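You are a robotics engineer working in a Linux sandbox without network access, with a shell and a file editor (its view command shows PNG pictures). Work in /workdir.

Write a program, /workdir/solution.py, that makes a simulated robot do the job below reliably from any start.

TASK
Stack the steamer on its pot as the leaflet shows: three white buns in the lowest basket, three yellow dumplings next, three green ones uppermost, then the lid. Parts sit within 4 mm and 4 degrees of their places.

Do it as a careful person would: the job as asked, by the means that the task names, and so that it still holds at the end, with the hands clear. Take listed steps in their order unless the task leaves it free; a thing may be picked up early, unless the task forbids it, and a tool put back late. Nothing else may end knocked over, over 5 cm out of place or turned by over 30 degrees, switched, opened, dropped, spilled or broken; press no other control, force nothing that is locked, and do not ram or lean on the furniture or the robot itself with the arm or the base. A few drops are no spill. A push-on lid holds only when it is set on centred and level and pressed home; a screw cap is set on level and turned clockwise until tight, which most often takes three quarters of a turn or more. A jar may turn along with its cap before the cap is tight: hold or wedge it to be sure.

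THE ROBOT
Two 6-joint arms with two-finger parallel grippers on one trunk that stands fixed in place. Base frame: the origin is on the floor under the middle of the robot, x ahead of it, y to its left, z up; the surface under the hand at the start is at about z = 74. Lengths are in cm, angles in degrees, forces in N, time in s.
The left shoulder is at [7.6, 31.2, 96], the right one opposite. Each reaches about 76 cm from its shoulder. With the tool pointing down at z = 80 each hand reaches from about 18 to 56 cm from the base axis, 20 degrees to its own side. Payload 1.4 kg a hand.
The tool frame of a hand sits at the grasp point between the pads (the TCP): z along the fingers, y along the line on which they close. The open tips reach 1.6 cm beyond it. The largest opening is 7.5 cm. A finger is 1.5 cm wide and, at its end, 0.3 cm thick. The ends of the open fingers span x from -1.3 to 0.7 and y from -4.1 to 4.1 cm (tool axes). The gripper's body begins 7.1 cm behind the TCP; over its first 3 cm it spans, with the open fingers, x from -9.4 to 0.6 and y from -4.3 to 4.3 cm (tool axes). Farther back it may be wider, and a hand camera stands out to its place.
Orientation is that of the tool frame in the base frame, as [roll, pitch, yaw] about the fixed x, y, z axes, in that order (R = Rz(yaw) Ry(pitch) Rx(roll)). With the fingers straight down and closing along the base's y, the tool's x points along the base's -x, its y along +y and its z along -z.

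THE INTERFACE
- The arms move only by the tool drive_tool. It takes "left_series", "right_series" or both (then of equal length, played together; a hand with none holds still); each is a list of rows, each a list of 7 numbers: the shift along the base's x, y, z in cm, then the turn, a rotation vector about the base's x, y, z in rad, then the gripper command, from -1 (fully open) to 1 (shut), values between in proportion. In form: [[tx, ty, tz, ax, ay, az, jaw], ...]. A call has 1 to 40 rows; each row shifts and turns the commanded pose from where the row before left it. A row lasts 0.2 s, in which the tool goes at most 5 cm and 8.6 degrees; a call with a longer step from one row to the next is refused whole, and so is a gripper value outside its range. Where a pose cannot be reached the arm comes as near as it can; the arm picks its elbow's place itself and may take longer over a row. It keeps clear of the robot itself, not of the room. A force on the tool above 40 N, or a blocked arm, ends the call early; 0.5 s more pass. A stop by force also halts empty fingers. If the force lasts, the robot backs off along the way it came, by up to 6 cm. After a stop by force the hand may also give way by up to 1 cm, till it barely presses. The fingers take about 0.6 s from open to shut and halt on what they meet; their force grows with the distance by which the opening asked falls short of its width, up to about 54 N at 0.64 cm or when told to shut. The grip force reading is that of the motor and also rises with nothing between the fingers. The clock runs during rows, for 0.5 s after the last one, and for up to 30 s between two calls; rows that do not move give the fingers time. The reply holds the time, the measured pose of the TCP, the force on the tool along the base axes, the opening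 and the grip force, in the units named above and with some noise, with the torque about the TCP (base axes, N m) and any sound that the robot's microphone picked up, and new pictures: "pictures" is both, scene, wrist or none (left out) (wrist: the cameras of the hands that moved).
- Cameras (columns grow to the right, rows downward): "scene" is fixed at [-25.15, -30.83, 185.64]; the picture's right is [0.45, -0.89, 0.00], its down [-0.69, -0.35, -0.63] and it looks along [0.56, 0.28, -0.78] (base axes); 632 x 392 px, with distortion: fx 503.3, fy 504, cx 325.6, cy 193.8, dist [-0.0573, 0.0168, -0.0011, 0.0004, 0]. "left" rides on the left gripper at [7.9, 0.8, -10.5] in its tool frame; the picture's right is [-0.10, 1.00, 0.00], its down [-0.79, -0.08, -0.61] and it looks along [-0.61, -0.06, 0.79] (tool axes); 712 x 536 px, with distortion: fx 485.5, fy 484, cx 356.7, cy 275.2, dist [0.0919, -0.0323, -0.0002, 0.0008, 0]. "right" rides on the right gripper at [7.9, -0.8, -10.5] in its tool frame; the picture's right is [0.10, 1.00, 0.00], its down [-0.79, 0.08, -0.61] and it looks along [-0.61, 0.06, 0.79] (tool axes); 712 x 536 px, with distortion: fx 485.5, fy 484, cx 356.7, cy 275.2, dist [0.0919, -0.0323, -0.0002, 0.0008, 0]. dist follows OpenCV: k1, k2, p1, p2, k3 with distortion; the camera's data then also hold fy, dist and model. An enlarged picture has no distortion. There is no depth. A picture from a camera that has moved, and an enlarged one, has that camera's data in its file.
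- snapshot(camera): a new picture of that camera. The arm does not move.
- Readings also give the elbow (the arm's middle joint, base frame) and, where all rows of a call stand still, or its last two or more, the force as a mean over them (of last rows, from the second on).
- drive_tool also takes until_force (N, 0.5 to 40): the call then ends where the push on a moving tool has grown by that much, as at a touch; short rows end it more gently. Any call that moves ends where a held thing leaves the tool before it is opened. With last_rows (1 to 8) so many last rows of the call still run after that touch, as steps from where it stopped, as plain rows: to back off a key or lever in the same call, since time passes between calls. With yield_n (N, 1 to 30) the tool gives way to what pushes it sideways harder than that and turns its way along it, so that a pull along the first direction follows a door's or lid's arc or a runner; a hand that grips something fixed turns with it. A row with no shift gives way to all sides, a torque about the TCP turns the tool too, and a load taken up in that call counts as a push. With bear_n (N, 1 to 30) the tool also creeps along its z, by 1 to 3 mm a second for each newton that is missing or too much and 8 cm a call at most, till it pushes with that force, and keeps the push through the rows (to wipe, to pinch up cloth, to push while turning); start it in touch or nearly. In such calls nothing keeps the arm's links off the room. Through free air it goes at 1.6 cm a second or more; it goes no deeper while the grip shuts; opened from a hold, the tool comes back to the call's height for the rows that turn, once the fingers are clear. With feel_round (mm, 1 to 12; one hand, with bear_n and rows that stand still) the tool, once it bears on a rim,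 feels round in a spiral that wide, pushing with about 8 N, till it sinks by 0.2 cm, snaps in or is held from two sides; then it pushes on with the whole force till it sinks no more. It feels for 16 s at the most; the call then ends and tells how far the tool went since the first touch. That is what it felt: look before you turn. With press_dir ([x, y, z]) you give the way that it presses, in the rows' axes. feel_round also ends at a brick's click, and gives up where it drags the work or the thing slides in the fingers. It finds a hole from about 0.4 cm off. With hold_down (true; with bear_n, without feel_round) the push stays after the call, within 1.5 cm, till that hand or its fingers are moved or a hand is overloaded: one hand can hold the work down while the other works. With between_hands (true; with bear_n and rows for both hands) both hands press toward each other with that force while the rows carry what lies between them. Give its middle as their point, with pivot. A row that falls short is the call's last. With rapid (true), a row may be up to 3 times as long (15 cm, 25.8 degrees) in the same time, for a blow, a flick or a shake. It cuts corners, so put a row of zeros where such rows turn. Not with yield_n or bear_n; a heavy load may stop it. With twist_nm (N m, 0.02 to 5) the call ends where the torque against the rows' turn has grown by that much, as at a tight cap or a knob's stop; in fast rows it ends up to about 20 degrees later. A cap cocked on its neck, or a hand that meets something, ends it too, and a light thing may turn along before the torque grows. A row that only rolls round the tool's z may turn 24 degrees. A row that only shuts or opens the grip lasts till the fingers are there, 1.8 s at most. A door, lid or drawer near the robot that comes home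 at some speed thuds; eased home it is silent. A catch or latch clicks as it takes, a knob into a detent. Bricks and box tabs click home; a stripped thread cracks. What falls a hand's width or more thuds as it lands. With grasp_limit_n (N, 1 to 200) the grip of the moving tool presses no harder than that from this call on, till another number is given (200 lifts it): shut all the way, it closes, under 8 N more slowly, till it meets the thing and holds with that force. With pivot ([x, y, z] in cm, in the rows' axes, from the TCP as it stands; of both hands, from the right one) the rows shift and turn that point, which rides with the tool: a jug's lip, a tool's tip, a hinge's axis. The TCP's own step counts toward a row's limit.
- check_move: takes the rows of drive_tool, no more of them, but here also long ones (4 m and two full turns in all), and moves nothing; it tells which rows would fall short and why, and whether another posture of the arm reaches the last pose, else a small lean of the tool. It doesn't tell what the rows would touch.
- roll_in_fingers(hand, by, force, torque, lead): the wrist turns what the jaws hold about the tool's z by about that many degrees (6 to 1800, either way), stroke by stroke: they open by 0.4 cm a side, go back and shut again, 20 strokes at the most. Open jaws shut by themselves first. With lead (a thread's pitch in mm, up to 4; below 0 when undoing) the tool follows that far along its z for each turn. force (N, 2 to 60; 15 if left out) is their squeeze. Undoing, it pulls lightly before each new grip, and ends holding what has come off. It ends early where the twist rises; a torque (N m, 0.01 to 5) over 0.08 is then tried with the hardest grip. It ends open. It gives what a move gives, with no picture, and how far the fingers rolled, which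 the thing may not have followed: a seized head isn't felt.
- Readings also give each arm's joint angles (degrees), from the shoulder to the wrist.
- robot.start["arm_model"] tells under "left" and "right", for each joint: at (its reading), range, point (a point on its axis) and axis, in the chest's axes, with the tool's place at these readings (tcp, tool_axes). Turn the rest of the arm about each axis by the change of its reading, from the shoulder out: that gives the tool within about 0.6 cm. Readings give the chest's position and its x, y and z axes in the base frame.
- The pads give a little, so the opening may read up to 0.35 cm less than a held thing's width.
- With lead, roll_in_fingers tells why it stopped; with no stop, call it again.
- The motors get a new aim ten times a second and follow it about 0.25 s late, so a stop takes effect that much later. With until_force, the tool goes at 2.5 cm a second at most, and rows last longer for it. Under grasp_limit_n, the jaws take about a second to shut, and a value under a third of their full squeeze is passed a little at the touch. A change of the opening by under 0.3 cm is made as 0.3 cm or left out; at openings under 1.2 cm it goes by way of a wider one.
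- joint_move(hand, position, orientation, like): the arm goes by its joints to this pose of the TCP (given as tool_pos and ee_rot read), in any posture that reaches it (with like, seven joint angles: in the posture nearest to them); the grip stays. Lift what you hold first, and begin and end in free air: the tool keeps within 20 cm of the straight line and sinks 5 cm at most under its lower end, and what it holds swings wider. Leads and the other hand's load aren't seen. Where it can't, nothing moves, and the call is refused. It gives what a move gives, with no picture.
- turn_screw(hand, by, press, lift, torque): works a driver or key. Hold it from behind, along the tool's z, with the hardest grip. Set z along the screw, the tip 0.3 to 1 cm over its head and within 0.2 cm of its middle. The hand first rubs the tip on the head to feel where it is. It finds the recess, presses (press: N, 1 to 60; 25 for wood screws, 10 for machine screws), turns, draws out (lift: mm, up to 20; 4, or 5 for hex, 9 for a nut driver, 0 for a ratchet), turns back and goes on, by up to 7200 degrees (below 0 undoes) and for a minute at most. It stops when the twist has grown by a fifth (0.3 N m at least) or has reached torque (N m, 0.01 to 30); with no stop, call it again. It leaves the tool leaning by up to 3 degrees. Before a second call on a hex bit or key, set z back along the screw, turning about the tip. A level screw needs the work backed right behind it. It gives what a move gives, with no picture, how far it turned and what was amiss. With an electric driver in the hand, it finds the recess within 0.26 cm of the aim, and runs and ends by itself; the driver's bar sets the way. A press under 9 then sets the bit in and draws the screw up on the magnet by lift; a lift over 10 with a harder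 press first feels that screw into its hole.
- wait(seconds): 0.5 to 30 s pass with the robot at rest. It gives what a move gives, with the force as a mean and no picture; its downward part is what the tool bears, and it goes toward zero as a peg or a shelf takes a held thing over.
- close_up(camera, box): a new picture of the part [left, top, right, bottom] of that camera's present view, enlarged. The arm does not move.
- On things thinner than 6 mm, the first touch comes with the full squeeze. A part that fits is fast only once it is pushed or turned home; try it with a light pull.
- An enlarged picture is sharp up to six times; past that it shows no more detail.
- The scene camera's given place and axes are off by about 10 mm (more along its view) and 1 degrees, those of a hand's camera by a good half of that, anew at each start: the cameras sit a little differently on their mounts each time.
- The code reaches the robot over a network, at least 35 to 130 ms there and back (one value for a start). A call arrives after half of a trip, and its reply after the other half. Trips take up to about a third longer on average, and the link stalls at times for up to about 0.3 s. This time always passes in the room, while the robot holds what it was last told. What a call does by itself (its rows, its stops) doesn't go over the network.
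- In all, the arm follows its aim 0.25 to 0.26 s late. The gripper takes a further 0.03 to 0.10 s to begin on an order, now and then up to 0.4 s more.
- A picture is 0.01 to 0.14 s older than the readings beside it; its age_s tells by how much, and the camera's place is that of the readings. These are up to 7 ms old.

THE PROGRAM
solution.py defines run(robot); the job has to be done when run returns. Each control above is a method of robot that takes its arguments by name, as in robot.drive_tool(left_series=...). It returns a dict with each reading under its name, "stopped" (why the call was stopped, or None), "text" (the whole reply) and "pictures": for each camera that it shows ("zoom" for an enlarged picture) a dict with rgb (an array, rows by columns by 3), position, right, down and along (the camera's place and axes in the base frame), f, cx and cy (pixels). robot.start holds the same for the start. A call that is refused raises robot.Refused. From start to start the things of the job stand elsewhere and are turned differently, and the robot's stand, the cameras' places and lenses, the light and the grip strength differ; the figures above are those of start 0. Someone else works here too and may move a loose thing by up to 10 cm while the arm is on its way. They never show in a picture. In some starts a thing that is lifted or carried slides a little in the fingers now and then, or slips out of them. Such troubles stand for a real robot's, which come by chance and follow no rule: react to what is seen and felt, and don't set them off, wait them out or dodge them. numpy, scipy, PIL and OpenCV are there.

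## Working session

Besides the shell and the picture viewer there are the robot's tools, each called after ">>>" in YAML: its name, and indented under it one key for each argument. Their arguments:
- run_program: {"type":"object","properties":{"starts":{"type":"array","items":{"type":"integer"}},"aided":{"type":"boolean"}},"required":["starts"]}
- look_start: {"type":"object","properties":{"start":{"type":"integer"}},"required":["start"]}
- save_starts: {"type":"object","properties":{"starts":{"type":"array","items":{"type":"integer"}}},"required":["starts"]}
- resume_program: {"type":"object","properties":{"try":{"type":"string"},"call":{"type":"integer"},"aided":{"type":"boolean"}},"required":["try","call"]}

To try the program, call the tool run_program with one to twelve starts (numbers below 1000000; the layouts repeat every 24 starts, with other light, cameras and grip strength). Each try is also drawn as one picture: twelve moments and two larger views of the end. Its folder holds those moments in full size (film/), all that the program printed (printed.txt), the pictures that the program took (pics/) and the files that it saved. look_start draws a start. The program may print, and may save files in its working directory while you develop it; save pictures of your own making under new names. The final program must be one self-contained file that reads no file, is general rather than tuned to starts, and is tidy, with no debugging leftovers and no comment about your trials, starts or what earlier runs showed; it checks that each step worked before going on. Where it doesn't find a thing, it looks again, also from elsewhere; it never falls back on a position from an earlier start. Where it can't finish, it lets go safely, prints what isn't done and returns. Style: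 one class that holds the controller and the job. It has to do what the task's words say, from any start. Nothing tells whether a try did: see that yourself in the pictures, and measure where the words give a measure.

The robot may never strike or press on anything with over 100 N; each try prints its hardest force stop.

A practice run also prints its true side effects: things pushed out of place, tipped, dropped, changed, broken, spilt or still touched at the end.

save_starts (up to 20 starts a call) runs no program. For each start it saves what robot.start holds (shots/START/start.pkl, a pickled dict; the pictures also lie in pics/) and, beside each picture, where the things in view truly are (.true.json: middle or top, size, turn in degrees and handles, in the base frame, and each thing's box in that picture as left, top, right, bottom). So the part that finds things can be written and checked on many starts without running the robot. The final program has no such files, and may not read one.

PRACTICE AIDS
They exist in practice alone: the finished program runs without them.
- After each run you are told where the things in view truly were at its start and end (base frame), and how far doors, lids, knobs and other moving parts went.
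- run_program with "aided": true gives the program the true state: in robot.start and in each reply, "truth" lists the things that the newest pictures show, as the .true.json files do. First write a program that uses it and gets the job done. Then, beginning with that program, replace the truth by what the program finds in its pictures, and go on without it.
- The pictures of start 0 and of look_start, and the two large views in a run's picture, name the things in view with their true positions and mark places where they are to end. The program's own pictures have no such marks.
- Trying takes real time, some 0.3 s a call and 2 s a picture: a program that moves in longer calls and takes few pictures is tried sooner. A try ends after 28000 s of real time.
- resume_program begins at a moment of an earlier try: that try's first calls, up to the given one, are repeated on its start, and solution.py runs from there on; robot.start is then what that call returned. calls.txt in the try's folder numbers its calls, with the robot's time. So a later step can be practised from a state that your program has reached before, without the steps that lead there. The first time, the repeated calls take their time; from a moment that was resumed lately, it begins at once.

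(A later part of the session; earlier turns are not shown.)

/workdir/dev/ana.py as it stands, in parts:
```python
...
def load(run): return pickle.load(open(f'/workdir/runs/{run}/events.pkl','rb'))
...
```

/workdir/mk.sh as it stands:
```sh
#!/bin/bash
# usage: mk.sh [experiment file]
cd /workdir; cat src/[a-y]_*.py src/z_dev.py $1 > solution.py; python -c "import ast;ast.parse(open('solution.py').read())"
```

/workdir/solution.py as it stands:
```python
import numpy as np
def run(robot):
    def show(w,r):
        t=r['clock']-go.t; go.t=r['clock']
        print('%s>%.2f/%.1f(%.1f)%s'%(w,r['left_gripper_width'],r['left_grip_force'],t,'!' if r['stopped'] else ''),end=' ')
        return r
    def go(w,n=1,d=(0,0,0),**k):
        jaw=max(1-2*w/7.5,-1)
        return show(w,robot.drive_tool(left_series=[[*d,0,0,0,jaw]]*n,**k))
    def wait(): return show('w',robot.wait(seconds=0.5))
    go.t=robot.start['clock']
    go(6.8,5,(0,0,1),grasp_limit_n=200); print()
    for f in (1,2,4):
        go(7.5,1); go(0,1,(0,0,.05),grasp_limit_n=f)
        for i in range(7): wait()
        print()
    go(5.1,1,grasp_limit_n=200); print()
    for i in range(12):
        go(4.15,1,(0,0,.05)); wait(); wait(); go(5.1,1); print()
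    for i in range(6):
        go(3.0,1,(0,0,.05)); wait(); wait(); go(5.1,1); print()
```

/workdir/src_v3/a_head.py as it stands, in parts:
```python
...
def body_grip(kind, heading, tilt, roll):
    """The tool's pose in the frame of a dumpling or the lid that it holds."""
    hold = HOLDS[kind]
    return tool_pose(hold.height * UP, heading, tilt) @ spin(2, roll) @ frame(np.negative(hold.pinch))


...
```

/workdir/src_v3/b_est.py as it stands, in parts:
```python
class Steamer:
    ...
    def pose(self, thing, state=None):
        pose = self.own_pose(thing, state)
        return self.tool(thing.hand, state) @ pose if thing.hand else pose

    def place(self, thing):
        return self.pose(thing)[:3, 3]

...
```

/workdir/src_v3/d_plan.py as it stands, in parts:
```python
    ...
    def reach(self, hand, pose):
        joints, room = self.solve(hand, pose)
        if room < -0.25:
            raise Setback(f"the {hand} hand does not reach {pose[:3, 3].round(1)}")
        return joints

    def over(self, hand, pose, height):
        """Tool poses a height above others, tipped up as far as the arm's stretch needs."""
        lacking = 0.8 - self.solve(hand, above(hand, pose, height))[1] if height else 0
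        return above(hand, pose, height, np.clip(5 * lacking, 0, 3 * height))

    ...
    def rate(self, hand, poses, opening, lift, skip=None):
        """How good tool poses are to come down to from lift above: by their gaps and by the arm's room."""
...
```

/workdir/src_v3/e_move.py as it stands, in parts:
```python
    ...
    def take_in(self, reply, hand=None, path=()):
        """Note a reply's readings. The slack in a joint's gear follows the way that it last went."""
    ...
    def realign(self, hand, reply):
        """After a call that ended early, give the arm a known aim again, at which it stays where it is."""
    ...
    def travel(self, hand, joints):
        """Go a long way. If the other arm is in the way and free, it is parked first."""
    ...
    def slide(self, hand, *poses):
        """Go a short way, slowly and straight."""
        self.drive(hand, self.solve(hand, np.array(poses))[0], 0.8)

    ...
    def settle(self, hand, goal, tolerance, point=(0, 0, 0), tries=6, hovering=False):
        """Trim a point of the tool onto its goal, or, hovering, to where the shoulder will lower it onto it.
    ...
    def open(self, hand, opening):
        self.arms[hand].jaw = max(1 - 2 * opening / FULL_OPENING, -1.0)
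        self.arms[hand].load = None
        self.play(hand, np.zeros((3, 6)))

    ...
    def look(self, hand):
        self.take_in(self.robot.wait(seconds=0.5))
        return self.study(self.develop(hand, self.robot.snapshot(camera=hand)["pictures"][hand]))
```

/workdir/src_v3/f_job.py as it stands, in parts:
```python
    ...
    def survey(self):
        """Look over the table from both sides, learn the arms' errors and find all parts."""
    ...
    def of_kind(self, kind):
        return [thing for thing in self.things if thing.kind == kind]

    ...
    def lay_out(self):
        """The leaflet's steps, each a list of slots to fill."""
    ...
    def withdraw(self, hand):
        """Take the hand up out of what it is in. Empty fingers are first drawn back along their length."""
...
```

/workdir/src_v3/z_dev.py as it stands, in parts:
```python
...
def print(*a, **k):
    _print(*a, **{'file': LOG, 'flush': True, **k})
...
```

```bash
cd /workdir; ls -t dev | head -8; for f in $(ls -t dev/*.py | head -3); do echo "== $f"; cat $f; done; ls runs | tail -30; nproc; free -g
```

```text
g1.py
grip.py
ana.py
replay.py
t15.py
q.py
t8.py
g0.py
== dev/g1.py
import numpy as np
def run(robot):
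    def go(w,n=1,d=(0,0,0),**k):
        jaw=max(1-2*w/7.5,-1)
        r=robot.drive_tool(left_series=[[*d,0,0,0,jaw]]*n,**k)
        t=r['clock']-go.t; go.t=r['clock']
        print('%.2f>%.2f/%.1f(%.1f)%s'%(w,r['left_gripper_width'],r['left_grip_force'],t,'!' if r['stopped'] else ''),end=' ')
        return r
    go.t=robot.start['clock']
    go(5.1,1,grasp_limit_n=200); print()
    for i in range(24):
        go(4.1,1); go(4.1,1); go(5.1,1)
        if i%2: print()
== dev/grip.py
from ana import *
import re
for d in sorted(glob.glob(f'/workdir/runs/{sys.argv[1]}_*')):
    run=d.split('/')[-1]; start,EV=load(run); F={e[1]:e for e in EV if e[0]=='feel'}
    n=0
    for l in open(d+'/dev.log'):
        m=re.match(r'\s+settle (\d+)',l)
        if m: n=int(m.group(1))
        m=re.match(r'plan \w+ \[.*?\] (\w+) \S+ \S+ tilt (\S+) incline (\S+)',l)
        if m: h=m.group(1); pl=m.group(2,3)
        if l.startswith('closed '+sys.argv[2]):
            s=''
            for k in range(n+1,n+6):
                if k in F: s+=' %.2f/%.1f(%.1f)'%(*F[k][3][h][:2],F[k][2]-F[max(j for j in F if j<k)][2])
            print(run[9:],n,pl,s,re.sub(' +',' ',l[l.index('['):].strip())[:22])
== dev/ana.py
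import sys,pickle,glob,numpy as np
from numpy.linalg import norm
np.set_printoptions(precision=2,suppress=True,linewidth=200)
IDEAL=np.array([(63.3,3.9)])+3.65*np.array([(np.cos(a),np.sin(a)) for a in np.radians([-45,75,195])])
def load(run): return pickle.load(open(f'/workdir/runs/{run}/events.pkl','rb'))
def final(run):
    start,EV=load(run); out=[]
    last={}
    for e in EV:
        if e[0]=='truth':
            for k in ('bun','shumai','green','basket','lid'):
                ts=[t for t in e[3] if t[0]==k and norm(np.array(t[1:3])-(63.3,3.9))<7]
                for t in ts:
                    if k in('basket','lid'): last[k,round((t[3]-82.1)/5)]=t
                    elif abs(t[3]-{'bun':82.1,'shumai':87,'green':92}[k])<.6: last[k,norm(IDEAL-t[1:3],axis=1).argmin()]=t
    s=''
    for L,k in enumerate(('bun','shumai','green')):
        b=last.get(('basket',L))
        if not b: continue
        o=np.array(b[1:3])-(63.3,3.9); s+=' B%.2f'%norm(o)
        for i in range(3):
            t=last.get((k,i))
            if t:
                d=np.array(t[1:3])-IDEAL[i]; s+=' %s(%+.2f,%+.2f)%s%s'%(k[0],*d,'!' if max(norm(d),norm(d-o))>.35 else ' ','T%d'%t[5] if t[5]>3 else '')
            else: s+=' -'
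    print(run[9:].ljust(3),s)
if __name__=='__main__':
    for d in sorted(glob.glob(f'/workdir/runs/{sys.argv[1]}_*')): final(d.split('/')[-1])
012_start5
013_start0
013_start1
013_start10
013_start2
013_start4
013_start6
013_start7
013_start8
014_start0
015_start0
016_start0
017_start0
018_start0
019_start0
020_start0
020_start10
020_start11
020_start12
020_start13
020_start15
020_start16
020_start17
020_start18
020_start19
020_start6
020_start8
021_start0
022_start0
023_start0
2
               total        used        free      shared  buff/cache   available
Mem:               3           0           3           0           0           3
Swap:              0           0           0
```

```bash
cd /workdir; cat dev/brief.py; cat dev/ana.py; cat dev/replay.py; cat dev/t15.py; ls runs/020_start13 | head -20; ls runs/020_start13/pics | head -5
```

```text
import sys,re
run=sys.argv[1]; lo=int(sys.argv[2]) if len(sys.argv)>2 else 0; hi=int(sys.argv[3]) if len(sys.argv)>3 else 10**9
mode=sys.argv[4] if len(sys.argv)>4 else 'b'
n=0
for l in open(f'/workdir/runs/{run}/dev.log'):
    m=re.match(r'\s+(look|settleH?) (\d+)',l)
    if m: n=int(m.group(2))
    if not lo<=n<=hi: continue
    l=re.sub(r' +',' ',l.rstrip()).replace('[ ','[').replace(' ]',']')
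    if mode=='b':
        if re.match(r' (look|route|viewpoint|setting)|discover',l): continue
        if l.startswith(' settle') and 'True' in l: continue
        print(n,l[:170])
    elif mode=='m':
        if re.match(r' (route|viewpoint)|discover',l): continue
        if l.startswith(' look'):
            p=l.split(' | '); l=' | '.join([p[0]]+[x for x in p[1:] if '*' in x and not x.startswith('sl') or 'MISS' in x])
        print(l[:220])
    else: print(l[:330])
import sys,pickle,glob,numpy as np
from numpy.linalg import norm
np.set_printoptions(precision=2,suppress=True,linewidth=200)
IDEAL=np.array([(63.3,3.9)])+3.65*np.array([(np.cos(a),np.sin(a)) for a in np.radians([-45,75,195])])
def load(run): return pickle.load(open(f'/workdir/runs/{run}/events.pkl','rb'))
def final(run):
    start,EV=load(run); out=[]
    last={}
    for e in EV:
        if e[0]=='truth':
            for k in ('bun','shumai','green','basket','lid'):
                ts=[t for t in e[3] if t[0]==k and norm(np.array(t[1:3])-(63.3,3.9))<7]
                for t in ts:
                    if k in('basket','lid'): last[k,round((t[3]-82.1)/5)]=t
                    elif abs(t[3]-{'bun':82.1,'shumai':87,'green':92}[k])<.6: last[k,norm(IDEAL-t[1:3],axis=1).argmin()]=t
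    s=''
    for L,k in enumerate(('bun','shumai','green')):
        b=last.get(('basket',L))
        if not b: continue
        o=np.array(b[1:3])-(63.3,3.9); s+=' B%.2f'%norm(o)
        for i in range(3):
            t=last.get((k,i))
            if t:
                d=np.array(t[1:3])-IDEAL[i]; s+=' %s(%+.2f,%+.2f)%s%s'%(k[0],*d,'!' if max(norm(d),norm(d-o))>.35 else ' ','T%d'%t[5] if t[5]>3 else '')
            else: s+=' -'
    print(run[9:].ljust(3),s)
if __name__=='__main__':
    for d in sorted(glob.glob(f'/workdir/runs/{sys.argv[1]}_*')): final(d.split('/')[-1])
exec(open('/workdir/dev/off.py').read())
import json, re, os, common
def snapshots(run):
    """list of (n, hand, picture loader, posture, loads) rebuilt from a 013-type run"""
    d=f'/workdir/runs/{run}/'
    moves=pickle.load(open(d+'moves.pkl','rb'))
    snaps=[int(l.split()[0]) for l in open(d+'calls.txt') if 'snapshot' in l]
    files=[f for f in sorted(glob.glob(d+'pics/*.png'),key=lambda f:int(os.path.basename(f).split('_')[0])) if '/000_' not in f]
    ev=[(m['n'],0,'move',m) for m in moves]+[(n,1,'snap',f) for n,f in zip(snaps,files)]
    n=40; hand=None
    for l in open(d+'dev.log'):
        m=re.match(r'\s+(look|settleH?) (\d+)',l)
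        if m: n=max(n,int(m.group(2)))
        m=re.match(r'plan \w+ \[.*?\] (\w+) \S+ (\S+)',l)
        if m: hand=m.group(1); ev.append((n,2,'open',(hand,float(m.group(2)))))
        m=re.match(r'closed \w+ (\S+)',l)
        if m: ev.append((n,2,'closed',(hand,float(m.group(1)))))
    q0={h:[m for m in moves if m['hand']==h][0]['q0'] for h in HANDS}
    po={h:Record(joints=q0[h],slack=np.zeros(6),opening=7.5) for h in HANDS}; load={h:None for h in HANDS}
    start={'pictures':{h:json.load(open(d+f'pics/000_{h}.json')) for h in HANDS}}
    for h in HANDS:
        P=forward(h,q0[h]); start[h+'_tool_pos']=P[:3,3]; start[h+'_ee_rot']=Rotation.from_matrix(P[:3,:3]).as_euler('xyz',degrees=True)
        q=q0[h]*((-1,1,1,1,-1,-1) if h=='left' else 1)+(0,0,0,0,90,0); start[h+'_joint angles']=np.insert(q,2,0)
    out=[]
    for n,_,k,x in sorted(ev,key=lambda e:e[:2]):
        if k=='move':
            h=x['hand']; sl=po[h].slack; op=po[h].opening
            for c in np.diff([po[h].joints,*x['path'][:-1],x['q']],axis=0): sl=np.clip(sl-c/BACKLASH,-1,1)
            if load[h] and not x['load']: op+=0.9
            load[h]=x['load']; po[h]=Record(joints=x['q'],slack=sl,opening=op)
        elif k in('open','closed'): po[x[0]]=Record(joints=po[x[0]].joints,slack=po[x[0]].slack,opening=x[1])
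        else: out.append(Record(n=n,hand='left' if 'left' in x else 'right',file=x,posture=dict(po),load=dict(load)))
    return start,out
def view(S,s):
    p=json.load(open(s.file[:-4]+'.json')); p['rgb']=cv2.imread(s.file)[...,::-1].copy()
    S.assume(s.posture); v=S.develop(s.hand,p); v.rgb=p['rgb']; v.n=s.n; return v
def truth0(run):
    s=int(run.split('start')[1])%24; T={}
    for c in ('scene','left','right'):
        for t in common.truth(s,c): T[t['name'],tuple(t['centre'])]=t
    return list(T.values())
exec(open('replay.py').read())
import builtins
for run in sys.argv[1:]:
    start,sn=snapshots(run); S=Steamer(Record(start=start))
    print=lambda *a,**k:None
    V=[S.study(view(S,s)) for s in sn[:12]]
    S.take_stock(V); S.take_pot(V); S.find_board(); print=builtins.print
    T=truth0(run); A=[];B=[]
    for th in S.things:
        c=[t for t in T if KIND.get(t['name'])==th.kind]
        if c:
            t=min(c,key=lambda t:norm(np.array(t['centre'][:2])-S.place(th)[:2]))
            if norm(np.array(t['centre'][:2])-S.place(th)[:2])<5: A.append(S.place(th)); B.append(t['centre'])
    A,B=np.array(A),np.array(B); G=align(A,B); e=norm((apply(G,A)-B)[:,:2],axis=1)
    print(run,len(S.things),'handles %.1f'%(S.handles+bearing(G[:3,0])),'board',apply(G,S.board[None,:3,3])[0],bearing(S.board[:3,0]).round(1),'err',e.round(2))
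calls.txt
dev.log
events.pkl
film
film.png
moves.pkl
pics
printed.txt
solution.py
v047.jpg
v051.jpg
v060.jpg
v062.jpg
v066.jpg
v073.jpg
v076.jpg
v081.jpg
v084.jpg
v090.jpg
v093.jpg
000_left.json
000_left.png
000_right.json
000_right.png
000_scene.json
```

```bash
cd /workdir/dev; cat ../runs/020_start0/printed.txt | tail; ls ../runs/020_start0 | grep -v jpg; python grip.py 020 shumai; python brief.py 020_start0 0 9999 b | head -80
```

```text
calls 755 clock 1255.6 cpu 129
calls.txt
dev.log
events.pkl
film
film.png
moves.pkl
pics
printed.txt
solution.py
0 259 ('54.0', '0.0')  4.11/0.1(1.6) 3.23/10.4(1.2) 3.08/2.8(0.8) 3.08/3.5(0.9) 3.08/3.1(1.1) [ 0.18 -0.15 0.15 0.28
10 268 ('57.0', '0.0')  4.07/0.1(2.1) 3.37/1.0(1.2) 2.96/5.4(1.3) 2.96/5.7(0.8) 2.96/5.7(1.1) [-0.1 0. -0.01 -0.3 0.
10 300 ('51.0', '0.0')  4.14/0.1(2.2) 3.29/1.7(1.4) 3.29/1.7(0.8) 3.29/1.1(1.1) [-0.07 -0.04 -0.09 0.0
10 334 ('36.0', '-5.0')  4.11/0.0(2.2) 3.44/1.6(1.2) 3.44/1.6(0.8) 3.44/1.3(1.1) [ 0.03 -0.05 -0.03 0.4
11 272 ('51.0', '0.0')  4.17/0.1(1.6) 3.04/15.4(1.7) 2.55/16.2(1.3) 2.59/7.0(1.3) 5.98/0.0(1.4) [-0.13 -0.04 -0.15 1.1
11 291 ('51.0', '0.0')  4.20/0.1(2.0) 2.97/2.5(1.4) 2.94/1.5(0.8) 2.94/2.1(1.0) [-0.26 -0.11 -0.01 -1.
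11 325 ('54.0', '0.0')  4.17/0.1(2.0) 3.25/8.1(1.2) 3.11/2.9(0.7) 3.11/2.9(0.8) 3.11/2.9(1.1) [-0.12 0.08 -0.08 0.79
11 367 ('36.0', '-5.0')  4.13/0.1(2.0) 3.46/1.2(1.2) 2.87/9.4(1.3) 2.55/5.7(1.6) 2.59/6.4(1.3) [ 0.06 0.02 -0.04 -0.8
11 387 ('36.0', '-5.0')  4.09/0.0(2.4) 3.11/1.6(1.4) 2.80/6.9(1.3) 2.73/5.2(0.8) 2.73/5.0(0.8) [ 0.1 -0.12 0.02 -0.83
11 409 ('36.0', '-5.0')  4.03/0.0(2.5) 3.08/0.5(1.1) 2.76/3.6(0.8) 2.76/3.5(0.8) 2.76/3.8(1.1) [-0.04 0.05 -0.06 1.16
12 282 ('51.0', '0.0')  4.14/0.1(1.6) 3.23/8.1(1.2) 3.14/3.8(0.7) 3.14/3.4(0.8) 3.14/4.0(1.0) [0.02 0.11 0.08 0.33 1
12 315 ('51.0', '0.0')  4.03/0.1(2.2) 3.34/1.4(1.1) 3.34/1.0(0.8) 3.34/1.4(1.1) [ 0.06 -0.03 0.01 0.52
12 350 ('33.0', '-4.0')  4.05/0.1(2.1) 3.33/2.8(1.0) 3.30/2.0(0.7) 3.30/1.8(1.1) [ 0.02 0.17 -0.01 0.53
15 263 ('54.0', '0.0')  4.12/0.0(1.4) 3.08/7.1(1.7) 3.02/4.4(0.8) 3.02/4.9(0.8) 3.02/5.0(1.1) [ 0.06 -0.02 0.09 -0.2
15 300 ('54.0', '0.0')  4.03/0.0(2.2) 3.36/1.6(1.2) 3.36/1.0(0.8) 3.36/1.3(1.1) [-0.13 0.11 -0.02 0.77
15 349 ('36.0', '-5.0')  4.20/0.0(2.0) 3.39/7.8(1.2) 3.25/2.5(0.8) 3.25/3.2(0.8) 3.25/2.7(1.1) [ 0.01 0. 0.15 0.41 0.
16 257 ('51.0', '0.0')  4.20/0.0(1.8) 3.20/4.1(1.2) 3.15/2.7(0.7) 3.15/2.8(0.8) 3.15/2.7(1.1) [ 0.09 0.03 0.01 -0.38
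16 295 ('54.0', '0.0')  4.05/0.2(2.2) 3.38/1.2(1.1) 2.98/5.1(1.4) 2.98/5.3(0.7) 2.98/5.4(1.1) [-0.14 0.06 -0.06 0.87
16 332 ('36.0', '-5.0')  4.08/0.0(2.2) 3.35/4.1(1.0) 3.33/1.7(0.8) 3.33/1.9(1.1) [ 0.04 -0.1 -0.02 0. 0
16 360 ('36.0', '-5.0')  4.15/0.2(1.9) 3.08/5.6(1.8) 3.05/4.6(0.8) 3.05/4.9(1.1) [-0.06 0.04 -0.01 0.63
17 277 ('57.0', '0.0')  4.18/0.0(1.6) 3.30/10.4(1.2) 3.17/3.0(0.9) 3.17/3.2(0.8) 3.17/2.7(1.1) [ 0.06 -0.09 0.05 -1.3
17 307 ('54.0', '0.0')  4.07/0.1(2.2) 3.39/0.6(1.2) 2.95/5.7(1.3) 2.95/5.7(0.8) 2.95/6.0(1.1) [ 0.01 0.01 -0.03 -0.5
17 343 ('33.0', '-4.0')  4.16/0.1(2.0) 3.37/15.3(1.4) 2.55/13.3(1.6) 2.55/6.6(1.3) 5.96/0.0(1.8) [ 0.04 -0.09 -0.03 0.3
17 360 ('33.0', '-4.0')  4.07/0.0(2.2) 2.68/8.4(1.9) 2.62/5.6(0.8) 2.62/6.0(0.8) 5.92/0.0(1.9) [ 0.05 0.07 -0.08 0.79
17 378 ('33.0', '-4.0')  4.03/0.0(2.2) 3.01/4.2(1.2) 2.99/2.7(0.9) 2.97/3.5(1.1) [-0.07 0.03 -0.11 0.68
18 259 ('51.0', '0.0')  4.17/0.1(1.6) 3.20/5.8(1.2) 3.16/3.4(0.8) 3.16/2.6(0.8) 3.16/2.7(1.1) [-0.04 -0.1 -0.08 1.14
18 293 ('54.0', '0.0')  4.06/0.0(2.2) 2.96/5.3(1.9) 2.96/5.1(0.8) 2.96/4.4(1.1) [ 0. -0.23 0.03 -0.77 
18 330 ('36.0', '-5.0')  4.06/0.1(2.2) 3.47/0.9(1.1) 3.08/4.2(1.4) 3.08/4.6(0.8) 3.08/4.6(1.1) [ 0.11 -0. 0.13 -0. 0.
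19 265 ('51.0', '0.0')  4.16/0.0(1.8) 3.33/10.2(1.2) 3.14/3.2(0.8) 3.14/3.4(0.9) 3.14/3.8(1.1) [ 0.06 0.05 0.01 -1.09
19 302 ('48.0', '0.0')  4.03/0.1(2.2) 3.15/9.3(1.2) 3.02/4.1(0.9) 3.02/4.3(0.8) 3.02/3.9(1.1) [-0.05 -0.17 -0.06 0.8
19 336 ('36.0', '-5.0')  4.03/0.0(2.2) 3.33/4.1(1.0) 3.30/2.0(0.8) 3.30/1.9(1.2) [-0.03 0.04 -0.02 0.43
6 254 ('54.0', '0.0')  4.16/0.1(1.7) 3.20/5.7(1.6) 3.12/2.8(0.8) 3.12/3.1(0.7) 3.12/2.8(1.1) [ 0.04 -0.03 0.06 0.18
6 286 ('51.0', '0.0')  4.03/0.1(2.2) 2.96/15.9(1.7) 2.73/5.8(1.3) 2.76/6.5(1.3) 2.76/6.3(1.0) [-0.11 0.23 -0.08 0.77
6 320 ('36.0', '-5.0')  4.06/0.1(2.2) 3.35/4.6(1.0) 3.30/2.4(0.7) 3.30/2.0(0.8) 3.30/2.8(1.1) [ 0.07 0. 0.18 0.01 -0
8 256 ('51.0', '0.0')  4.16/0.1(1.6) 3.28/7.1(1.2) 3.11/3.0(0.8) 3.11/2.7(0.8) 3.11/2.7(1.1) [ 0. 0.06 -0.18 -0.83 
8 292 ('51.0', '0.0')  4.12/0.1(2.0) 3.04/6.1(1.7) 2.61/3.3(1.3) 2.66/6.1(1.3) 5.98/0.0(1.4) [0.06 0.04 0. 1.33 0.6
8 311 ('51.0', '0.0')  4.07/0.1(2.2) 3.10/1.3(1.4) 2.70/5.8(1.2) 2.70/5.7(0.8) 5.99/0.0(1.4) [ 0.19 -0.16 0.1 -0.69
8 330 ('51.0', '0.0')  4.10/0.0(2.2) 3.08/9.5(1.2) 2.86/2.6(0.8) 2.86/3.1(0.8) 2.86/3.1(1.1) [-0.03 -0. 0.04 -0.08 
8 368 ('36.0', '-9.0')  4.07/0.1(2.2) 3.37/3.9(1.0) 3.33/2.6(0.7) 3.33/2.1(0.8) 3.33/2.6(1.1) [-0.04 -0.12 -0.11 -0.
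8 397 ('36.0', '-9.0')  4.09/0.1(2.2) 3.29/7.0(1.5) 3.24/4.6(0.8) 3.24/3.8(0.7) 3.24/4.8(1.1) [-0.09 0.01 0.22 0.48 
0 handles 45.6
0 plan basket [71.4 38.6 74.] left 2.11 4.0 tilt 40.0 incline 0.0 lean 0.0 heads -30.0 -30.0
53 closed basket 0.64 [-0.04 0.06 0.23 -0.25 1.02 0.35]
71 seated? [-0.14 0.13 0. 0.23 -0.15 -40.87] -0.4
81 reviewed basket [0.18 0.07 0.16 0.88] [2]
81 plan bun [59.7 22.5 75.2] left 1.47 6.9 tilt 54.0 incline 0.0 lean 0.0 heads -48.0 -20.0
94 closed bun 4.0 [0.1 0.1 0.17 0.07 0.17 -0.43]
115 plan bun [53.8 16.7 75.2] left 0.71 6.9 tilt 45.0 incline 6.0 lean 0.0 heads 36.0 22.0
115 plan bun [40.8 12.5 75.2] left 0.63 6.0 tilt 51.0 incline 6.0 lean 0.0 heads 42.0 28.0
129 closed bun 4.05 [-0.08 0.1 -0.08 0.53 0.9 -0.03]
150 plan bun [40.8 12.5 75.2] left 0.69 6.9 tilt 30.0 incline -8.0 lean 0.0 heads 30.0 -14.0
164 closed bun 4.2 [0.02 -0.13 -0.08 0.7 0.1 -0.3]
186  settle 186 False 3 [0.22 -0.09 0.59 -0.14 -0.46 -0.11] -> [0.1 -0.01 0.15 -0.03 -0.2 -0.08]
201 reviewed bun [0.29 0. 0.2 0.] [2, 3, 2]
201 reviewed bun [0.19 0.02 0.05 0.] [2, 3, 2]
201 reviewed bun [0.27 0. 0.04 0.] [2, 3, 2]
201 plan basket [80.2 17.4 74.] left 1.03 4.0 tilt 60.0 incline 0.0 lean 24.0 heads 17.0 18.0
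215 closed basket 0.59 [0.13 -0.1 0.47 -0.15 0.17 0.31]
236 seated? [0.06 0.01 0. 0.1 -0.51 -58.58] -0.1
246 reviewed basket [0.2 0.04 0.19 0.06] [2]
246 plan shumai [58.3 29.9 75.2] left 1.86 6.0 tilt 54.0 incline 0.0 lean 0.0 heads 18.0 -20.0
259 closed shumai 3.08 [0.18 -0.15 0.15 0.28 0.66 0.04]
265 EVENT 268 stopped in row 28 (left hand): the held thing left the tool; the commanded pose is now the measured one []
265 SHORT 268 stopped in row 28 (left hand): the held thing left the tool; the commanded pose is now the measured one []
265 the shumai slipped out of the left hand
318 a shumai is not to be found
355 a shumai is not to be found
391 a shumai is not to be found
427 a shumai is not to be found
463 a shumai is not to be found
499 a shumai is not to be found
535 a shumai is not to be found
571 a shumai is not to be found
607 a shumai is not to be found
643 a shumai is not to be found
679 a shumai is not to be found
715 a shumai is not to be found
751 a shumai is not to be found
751 Stopped: the step with the shumai did not succeed
751 Not in place: shumai, shumai, shumai, basket, green, green, green, lid
751 END 755 1255.6
```

```bash
cd /workdir; cat > dev/g2.py <<'EOF'

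def EXPERIMENT(S):
    S.lay_out(); S.survey(); R = S.robot; out = []
    for strategy, thing in zip('ABC', sorted(S.of_kind('shumai'), key=lambda t: -S.place(t)[1])):
        best = None
        for hand in HANDS:
            grips = body_grip('shumai', np.arange(0, 360, 6.0), 45, 0)
            m = S.rate(hand, S.pose(thing) @ grips, 5.5, LIFT, thing)
            if best is None or m.max() > best[0]: best = m.max(), hand, grips[m.argmax()]
        _, hand, grip = best
        goal = lambda h: S.over(hand, S.pose(thing) @ grip, h)
        S.open(hand, 5.5); S.travel(hand, S.reach(hand, goal(LIFT))); S.look(hand); S.settle(hand, goal(LIFT), ROUGH, tries=3)
        S.slide(hand, goal(0.9)); S.look(hand); S.settle(hand, goal(0), GRASPING, hovering=True); S.settle(hand, goal(0), GRASPING)
        def go(w, rows=((0, 0, 0),), **k):
            r = R.drive_tool(**{hand + '_series': [[*d, 0, 0, 0, max(1 - 2 * w / 7.5, -1)] for d in rows]}, **k)
            go.r = r
            return (r[hand + '_gripper_width'], r[hand + '_grip_force'], bool(r['stopped']), r['clock'])
        wiggle = [(0, 0, 0.02), (0, 0, -0.02)] * 2
        for i in range(24):
            c = [go(4.15, grasp_limit_n=200)]
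            if strategy == 'A': c += [go(3.2, grasp_limit_n=2), go(3.2, wiggle)]
            if strategy == 'B': c += [go(3.2, wiggle), go(3.2, wiggle)]
            if strategy == 'C': c += [go(0, grasp_limit_n=1), go(0, wiggle)]
            out.append((strategy, c))
            if min(x[0] for x in c) < 2.6: break
        go(5.5, grasp_limit_n=200); S.take_in(go.r); S.realign(hand, go.r)
        S.arms[hand].retreat = LIFT; S.withdraw(hand)
    pickle.dump(out, open('grips.pkl', 'wb'))
EOF
./mk.sh dev/g2.py
```

```text
(no output)
```

>>> run_program:
  starts: [0,8,11,17]

```text
start 0: the program ran to its end; ended at 451 s after 300 calls; force stops 0; side effects: st shumai1 broken; st shumai2 broken; picture: runs/024_start0/film.png
truly, at the start (base frame, cm): steamer pot middle [63.3, 3.9, 77.0], turned -135.0 degrees; steamer basket middle [71.9, 37.6, 76.9], turned -135.0 degrees; pork bun middle [60.1, 21.7, 76.9], turned -96.0 degrees; pork bun middle [41.0, 12.0, 76.9], turned 104.0 degrees; pork bun middle [54.2, 16.0, 76.9], turned -16.0 degrees; steamer basket middle [80.5, 16.2, 76.9], turned -124.0 degrees; shumai dumpling middle [35.1, 6.3, 76.8], turned -176.0 degrees; shumai dumpling middle [58.8, 29.0, 76.8], turned -136.0 degrees; shumai dumpling middle [48.2, 10.3, 76.8], turned 64.0 degrees; steamer basket middle [46.4, -15.9, 76.9], turned -70.0 degrees; cabbage dumpling middle [52.8, 23.3, 76.8], turned -56.0 degrees; cabbage dumpling middle [42.3, 4.7, 76.8], turned 144.0 degrees; cabbage dumpling middle [46.9, 17.6, 76.8], turned 24.0 degrees; steamer lid middle [27.6, -7.6, 76.9], turned -133.0 degrees; dumpling board middle [49.1, 15.4, 74.6], turned -136.0 degrees
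truly, at the end (base frame, cm): steamer pot middle [63.3, 3.9, 77.0], turned -135.0 degrees; steamer basket middle [71.9, 37.6, 76.9], turned -135.0 degrees; pork bun middle [60.1, 21.7, 76.9], turned -96.0 degrees; pork bun middle [41.0, 12.0, 76.9], turned 104.0 degrees; pork bun middle [54.2, 16.0, 76.9], turned -16.0 degrees; steamer basket middle [80.5, 16.2, 76.9], turned -124.0 degrees; shumai dumpling middle [35.2, 6.2, 76.8], turned -174.0 degrees; shumai dumpling middle [58.8, 29.0, 76.8], turned -136.0 degrees; shumai dumpling middle [48.4, 10.4, 76.8], turned 65.0 degrees; steamer basket middle [46.4, -15.9, 76.9], turned -70.0 degrees; cabbage dumpling middle [52.8, 23.3, 76.8], turned -56.0 degrees; cabbage dumpling middle [42.3, 4.7, 76.8], turned 144.0 degrees; cabbage dumpling middle [46.9, 17.6, 76.8], turned 24.0 degrees; steamer lid middle [27.6, -7.6, 76.9], turned -133.0 degrees; dumpling board middle [49.1, 15.4, 74.6], turned -136.0 degrees; knurled nut middle [20.5, -48.8, 74.7], turned -135.0 degrees
calls 300 clock 451.0 cpu 21

start 8: the program ran to its end; ended at 418 s after 308 calls; force stops 0; side effects: st shumai1 broken; st shumai2 broken; picture: runs/024_start8/film.png
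truly, at the start (base frame, cm): steamer pot middle [63.3, 3.9, 77.0], turned -135.0 degrees; steamer basket middle [74.5, 39.6, 76.9], turned -135.0 degrees; pork bun middle [61.6, 23.6, 76.9], turned -95.0 degrees; pork bun middle [42.6, 13.6, 76.9], turned 105.0 degrees; pork bun middle [55.7, 17.8, 76.9], turned -15.0 degrees; steamer basket middle [79.1, 18.8, 76.9], turned -124.0 degrees; shumai dumpling middle [36.8, 7.8, 76.8], turned -175.0 degrees; shumai dumpling middle [60.1, 30.9, 76.8], turned -135.0 degrees; shumai dumpling middle [49.9, 12.1, 76.8], turned 65.0 degrees; steamer basket middle [49.1, -13.2, 76.9], turned -79.0 degrees; cabbage dumpling middle [54.3, 25.1, 76.8], turned -55.0 degrees; cabbage dumpling middle [44.1, 6.3, 76.8], turned 145.0 degrees; cabbage dumpling middle [48.4, 19.3, 76.8], turned 25.0 degrees; steamer lid middle [27.9, -8.4, 76.9], turned -142.0 degrees; dumpling board middle [50.6, 17.1, 74.6], turned -135.0 degrees
truly, at the end (base frame, cm): steamer pot middle [63.3, 3.9, 77.0], turned -135.0 degrees; steamer basket middle [74.5, 39.6, 76.9], turned -135.0 degrees; pork bun middle [61.6, 23.6, 76.9], turned -95.0 degrees; pork bun middle [42.6, 13.6, 76.9], turned 105.0 degrees; pork bun middle [55.7, 17.8, 76.9], turned -15.0 degrees; steamer basket middle [79.1, 18.8, 76.9], turned -124.0 degrees; shumai dumpling middle [36.9, 7.6, 76.8], turned -178.0 degrees; shumai dumpling middle [60.2, 30.9, 76.8], turned -134.0 degrees; shumai dumpling middle [50.0, 12.3, 76.8], turned 62.0 degrees; steamer basket middle [49.1, -13.2, 76.9], turned -79.0 degrees; cabbage dumpling middle [54.3, 25.1, 76.8], turned -55.0 degrees; cabbage dumpling middle [44.1, 6.3, 76.8], turned 145.0 degrees; cabbage dumpling middle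 [48.4, 19.3, 76.8], turned 25.0 degrees; steamer lid middle [27.9, -8.4, 76.9], turned -142.0 degrees; dumpling board middle [50.6, 17.1, 74.6], turned -135.0 degrees
calls 308 clock 417.9 cpu 22

start 11: the program ran to its end; ended at 448 s after 307 calls; force stops 0; side effects: st shumai0 broken; st shumai1 broken; st shumai2 broken; picture: runs/024_start11/film.png
truly, at the start (base frame, cm): steamer pot middle [63.3, 3.9, 77.0], turned -135.0 degrees; steamer basket middle [74.3, 36.7, 76.9], turned -135.0 degrees; pork bun middle [61.2, 24.9, 76.9], turned -92.0 degrees; pork bun middle [42.9, 13.8, 76.9], turned 108.0 degrees; pork bun middle [55.8, 18.8, 76.9], turned -12.0 degrees; steamer basket middle [78.1, 18.5, 76.9], turned -138.0 degrees; shumai dumpling middle [37.5, 7.6, 76.8], turned -172.0 degrees; shumai dumpling middle [59.4, 32.1, 76.8], turned -132.0 degrees; shumai dumpling middle [50.3, 12.7, 76.8], turned 68.0 degrees; steamer basket middle [46.5, -15.9, 76.9], turned -85.0 degrees; cabbage dumpling middle [53.9, 26.0, 76.8], turned -52.0 degrees; cabbage dumpling middle [44.8, 6.6, 76.8], turned 148.0 degrees; cabbage dumpling middle [48.4, 19.9, 76.8], turned 28.0 degrees; steamer lid middle [29.4, -6.4, 76.9], turned -140.0 degrees; dumpling board middle [50.7, 17.8, 74.6], turned -132.0 degrees
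truly, at the end (base frame, cm): steamer pot middle [66.1, -4.8, 77.0], turned -137.0 degrees; steamer basket middle [74.3, 36.7, 76.9], turned -135.0 degrees; pork bun middle [61.2, 24.9, 76.9], turned -92.0 degrees; pork bun middle [42.9, 13.8, 76.9], turned 108.0 degrees; pork bun middle [55.8, 18.8, 76.9], turned -12.0 degrees; steamer basket middle [78.1, 18.5, 76.9], turned -138.0 degrees; shumai dumpling middle [37.5, 7.1, 76.8], turned -168.0 degrees; shumai dumpling middle [59.4, 32.1, 76.8], turned -131.0 degrees; shumai dumpling middle [50.2, 12.8, 76.8], turned 67.0 degrees; steamer basket middle [46.5, -15.9, 76.9], turned -85.0 degrees; cabbage dumpling middle [53.9, 26.0, 76.8], turned -52.0 degrees; cabbage dumpling middle [44.8, 6.6, 76.8], turned 148.0 degrees; cabbage dumpling middle [48.4, 19.9, 76.8], turned 28.0 degrees; steamer lid middle [29.4, -6.4, 76.9], turned -140.0 degrees; dumpling board middle [50.7, 17.8, 74.6], turned -132.0 degrees
calls 307 clock 448.2 cpu 22

start 17: the program ran to its end; ended at 479 s after 307 calls; force stops 0; side effects: st shumai1 broken; st shumai2 broken; picture: runs/024_start17/film.png
truly, at the start (base frame, cm): steamer pot middle [63.3, 3.9, 77.0], turned -135.0 degrees; steamer basket middle [74.7, 37.0, 76.9], turned -135.0 degrees; pork bun middle [61.9, 22.7, 76.9], turned -95.0 degrees; pork bun middle [43.0, 12.6, 76.9], turned 105.0 degrees; pork bun middle [56.1, 16.9, 76.9], turned -15.0 degrees; steamer basket middle [80.5, 18.4, 76.9], turned -121.0 degrees; shumai dumpling middle [37.2, 6.8, 76.8], turned -175.0 degrees; shumai dumpling middle [60.4, 30.0, 76.8], turned -135.0 degrees; shumai dumpling middle [50.3, 11.1, 76.8], turned 65.0 degrees; steamer basket middle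 [49.0, -12.2, 76.9], turned -95.0 degrees; cabbage dumpling middle [54.6, 24.2, 76.8], turned -55.0 degrees; cabbage dumpling middle [44.5, 5.3, 76.8], turned 145.0 degrees; cabbage dumpling middle [48.8, 18.4, 76.8], turned 25.0 degrees; steamer lid middle [27.7, -8.7, 76.9], turned -130.0 degrees; dumpling board middle [51.0, 16.2, 74.6], turned -135.0 degrees
truly, at the end (base frame, cm): steamer pot middle [63.3, 3.9, 77.0], turned -135.0 degrees; steamer basket middle [74.7, 37.0, 76.9], turned -135.0 degrees; pork bun middle [61.9, 22.7, 76.9], turned -95.0 degrees; pork bun middle [43.0, 12.6, 76.9], turned 105.0 degrees; pork bun middle [56.1, 16.9, 76.9], turned -15.0 degrees; steamer basket middle [80.5, 18.4, 76.9], turned -121.0 degrees; shumai dumpling middle [37.3, 6.8, 76.8], turned -174.0 degrees; shumai dumpling middle [60.3, 29.9, 76.8], turned -135.0 degrees; shumai dumpling middle [50.4, 11.0, 76.8], turned 68.0 degrees; steamer basket middle [49.0, -12.2, 76.9], turned -95.0 degrees; cabbage dumpling middle [54.6, 24.2, 76.8], turned -55.0 degrees; cabbage dumpling middle [44.5, 5.3, 76.8], turned 145.0 degrees; cabbage dumpling middle [48.8, 18.4, 76.8], turned 25.0 degrees; steamer lid middle [27.7, -8.7, 76.9], turned -130.0 degrees; dumpling board middle [51.0, 16.2, 74.6], turned -135.0 degrees; steamer leaflet middle [87.1, -12.0, 87.3], turned -147.0 degrees
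calls 307 clock 478.5 cpu 23
```

```bash
cd /workdir; cat > dev/gr.py <<'EOF'
import pickle,sys,glob
for d in sorted(glob.glob(f'/workdir/runs/{sys.argv[1]}_*')):
    out=pickle.load(open(d+'/grips.pkl','rb')); print(d)
    for s in sorted({o[0] for o in out}):
        print(' ',s,' '.join('/'.join('%.2f%s'%(x[0],'!'*x[2]) for x in c[1:])+'(%.0f)'%c[-1][1] for k,c in out if k==s))
EOF
python dev/gr.py 024
```

```text
/workdir/runs/024_start0
  A 3.45/3.17!(3) 3.23/3.15!(3) 3.39/3.30(2) 3.28!/3.17(1) 3.19/3.17(0) 3.19/3.19(0) 3.19/3.19(0) 3.19/3.19(0) 3.21/3.21!(0) 3.21/3.21(1) 3.23/3.23(0) 3.15/3.15(1) 3.17/3.17(0) 3.17/3.17(0) 3.28/3.28(0) 3.28/3.28(0) 3.19/3.19(1) 3.19!/3.19(1) 3.21!/3.21(1) 3.12/3.12(1) 3.15/3.12(0) 3.23/3.26(1) 3.17/3.17(0) 3.17/3.17(1)
  B 3.21!/3.21(2) 3.08!/3.08(4) 3.21!/3.21(3) 3.10!/3.10(4) 3.23/3.23(2) 3.12!/3.12(3) 3.19!/3.19(3) 3.23/3.23(3) 3.12!/3.12(3) 3.17!/3.17(3) 3.21!/3.21(3) 3.19!/3.19(1) 3.19/3.19(1) 3.21/3.21(0) 3.21/3.21(0) 3.21/3.21(0) 3.23/3.23(0) 3.23/3.23(0) 3.23/3.23(0) 3.23/3.23(0) 3.23/3.23(0) 3.23/3.23(0) 3.23/3.23(0) 3.23/3.23(0)
  C 3.45/3.45(0) 3.28/3.21(2) 3.43/3.43(1) 3.43/3.43(1) 3.45/3.45(1) 3.48/3.48(1) 3.50/3.50(1) 3.30/3.23(3) 3.45/3.45(0) 3.45/3.48(1) 3.48/3.48(1) 3.50/3.50(0) 3.50/3.06(4) 3.48/3.48(0) 3.48/3.50(1) 3.50/3.50(1) 3.52/3.06(4) 3.48/3.48(1) 3.48/3.48(1) 3.50/3.50(0) 3.50/3.08(4) 3.50/3.50(1) 3.41/3.41(1) 3.43/3.43(1)
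/workdir/runs/024_start11
  A 3.29/3.15!(2) 3.22/3.15!(3) 3.25/3.11!(3) 3.15/3.08!(3) 3.33/3.15!(3) 3.29/3.11!(3) 3.18/3.18!(0) 3.11/3.04(1) 3.15/3.15(1) 3.18/3.15(0) 3.04/3.04(1) 3.15/3.15(1) 3.18/3.18(0) 3.18/3.04(2) 3.15/3.15(1) 3.18/3.18(0) 3.18!/3.18(1) 3.18!/3.18(0) 3.22/3.18!(0) 3.22/3.22!(0) 3.22/3.22(0) 3.15/3.15(1) 3.15/3.15(1) 3.18/3.04(1)
  B 3.08!/3.08(4) 3.01!/3.08(3) 3.04!/3.04(4) 3.18!/3.18(2) 3.11!/3.11(3) 3.11!/3.11(4) 3.04!/3.04(4) 3.33!/3.15(0) 3.18/3.18(0) 3.18/3.18(0) 3.18/3.18(0) 3.18/3.18(1) 3.33/3.22(0) 3.33/3.25(0) 3.25/3.25(0) 3.22/3.22(0) 3.22/3.22(1) 3.22/3.22(0) 3.22/3.22(1) 3.22/3.22(0) 3.25/3.25(1) 3.25/3.25(0) 3.25/3.25(0) 3.29/3.29(0)
  C 3.50/3.50(1) 3.50/3.08(4) 3.50/3.50(0) 3.36/3.25(2) 3.46/3.46(1) 3.36/3.22(2) 3.43/3.43(1) 3.15/3.11(4) 3.43/3.43(2) 3.43/3.43(0) 3.15/3.11(3) 3.43/3.43(1) 3.15/3.11(3) 3.43/3.43(2) 3.46/3.46(1) 3.46/3.46(1) 3.36/3.22(2) 3.43/3.43(1) 3.11/3.08(4) 3.50/3.50(1) 3.36/3.25(2) 3.18/2.87(5) 3.29/3.29(1) 3.18/2.45(3)
/workdir/runs/024_start17
  A 3.17!/3.17(0) 3.19/3.19(1) 3.19/3.19(0) 3.19/3.19(0) 3.04/3.04(1) 3.23/3.23(0) 3.15/3.15(1) 3.17/3.15(0) 3.17/3.17(0) 3.17/3.17(0) 3.19/3.19(1) 3.19/3.19(0) 3.19/3.19(1) 3.19/3.19(0) 3.19/3.19(0) 3.10/3.10(1) 3.12/3.12(0) 3.12/3.12(0) 3.15/3.15(1) 3.15/3.15(1) 3.17/3.17(0) 3.17/3.17(1) 3.17/3.17(1) 3.19/3.19(0)
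  B 3.21!/3.21(2) 3.04!/3.06(5) 3.01!/2.97(5) 3.12!/3.15(4) 3.01!/3.04(4) 3.04!/3.04(4) 3.21!/3.21(0) 3.21/3.21(0) 3.23/3.23(0) 3.23/3.23(0) 3.23/3.23(0) 3.23/3.23(0) 3.23/3.23(0) 3.23/3.23(0) 3.23/3.23(0) 3.23/3.23(0) 3.23/3.23(0) 3.23/3.23(0) 3.23/3.23(0) 3.23/3.23(0) 3.23/3.23(0) 3.23/3.23(0) 3.23/3.23(0) 3.23/3.23(0)
  C 3.01/3.01(4) 3.08/3.08(4) 3.15/3.12(2) 3.28/3.28(2) 3.28/3.12(3) 3.01/3.01(4) 3.01/3.01(4) 3.01/3.01(4) 3.17/3.17(2) 3.30/3.30(1) 3.30/3.30(1) 3.12/3.08(3) 3.15/3.12(2) 3.08/3.08(3) 3.30/3.30(1) 3.01/3.01(3) 2.99/3.01(4) 3.17/3.17(2) 3.12/3.10(2) 3.01/3.01(4) 3.01/3.01(4) 3.19/3.15(2) 3.30/3.30(2) 3.15/3.15(3)
/workdir/runs/024_start8
  A 3.17/3.10!(4) 3.26/3.17!(3) 3.22/3.13!(3) 3.29/3.20!(2) 3.26/3.19!(3) 3.31/3.17!(3) 3.33/3.13!(4) 3.22/3.20!(3) 3.29/3.19!(2) 3.29/3.22(3) 3.15/3.06!(4) 3.37/3.33(2) 3.28/3.20!(2) 3.28!/3.28(2) 3.26/3.22(2) 3.19/2.95!(5) 3.26/3.22(2) 3.29!/3.20!(0) 3.13/3.13(1) 3.17/3.15(1) 3.17/3.17(0) 3.02!/3.04(1) 3.17/3.17(1) 3.22/3.02(1)
  B 3.11!/3.11(3) 3.13!/3.13(3) 3.10!/3.10(4) 3.04!/3.04(4) 3.10!/3.10(4) 3.02!/3.02(4) 3.17!/3.17(3) 3.20!/3.20(2) 3.02!/3.04(4) 3.02!/3.02(5) 3.17!/3.26(0) 3.26/3.26(0) 3.26/3.26(0) 3.26/3.26(0) 3.26/3.26(0) 3.26/3.26(0) 3.26/3.26(0) 3.26/3.26(0) 3.26/3.26(0) 3.26/3.26(0) 3.26/3.26(0) 3.26/3.26(0) 3.26/3.26(0) 3.26/3.26(0)
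  C 3.46/3.46(1) 3.47/3.47(1) 3.02/3.01(5) 3.44/3.44(1) 3.44/3.44(1) 3.13/3.13(3) 3.46/3.46(1) 3.46/3.46(0) 3.47/3.47(0) 3.49/3.49(0) 3.10/3.10(3) 3.29/3.17(3) 3.37/2.65(8) 3.17/3.17(1) 3.19/3.19(1) 3.20/3.20(1) 3.11/3.11(1) 2.95/2.90(3) 3.20/3.20(1) 3.13/3.13(2) 3.15/3.15(1) 3.17/3.17(1) 3.19/3.19(1) 3.20/3.20(0)
```

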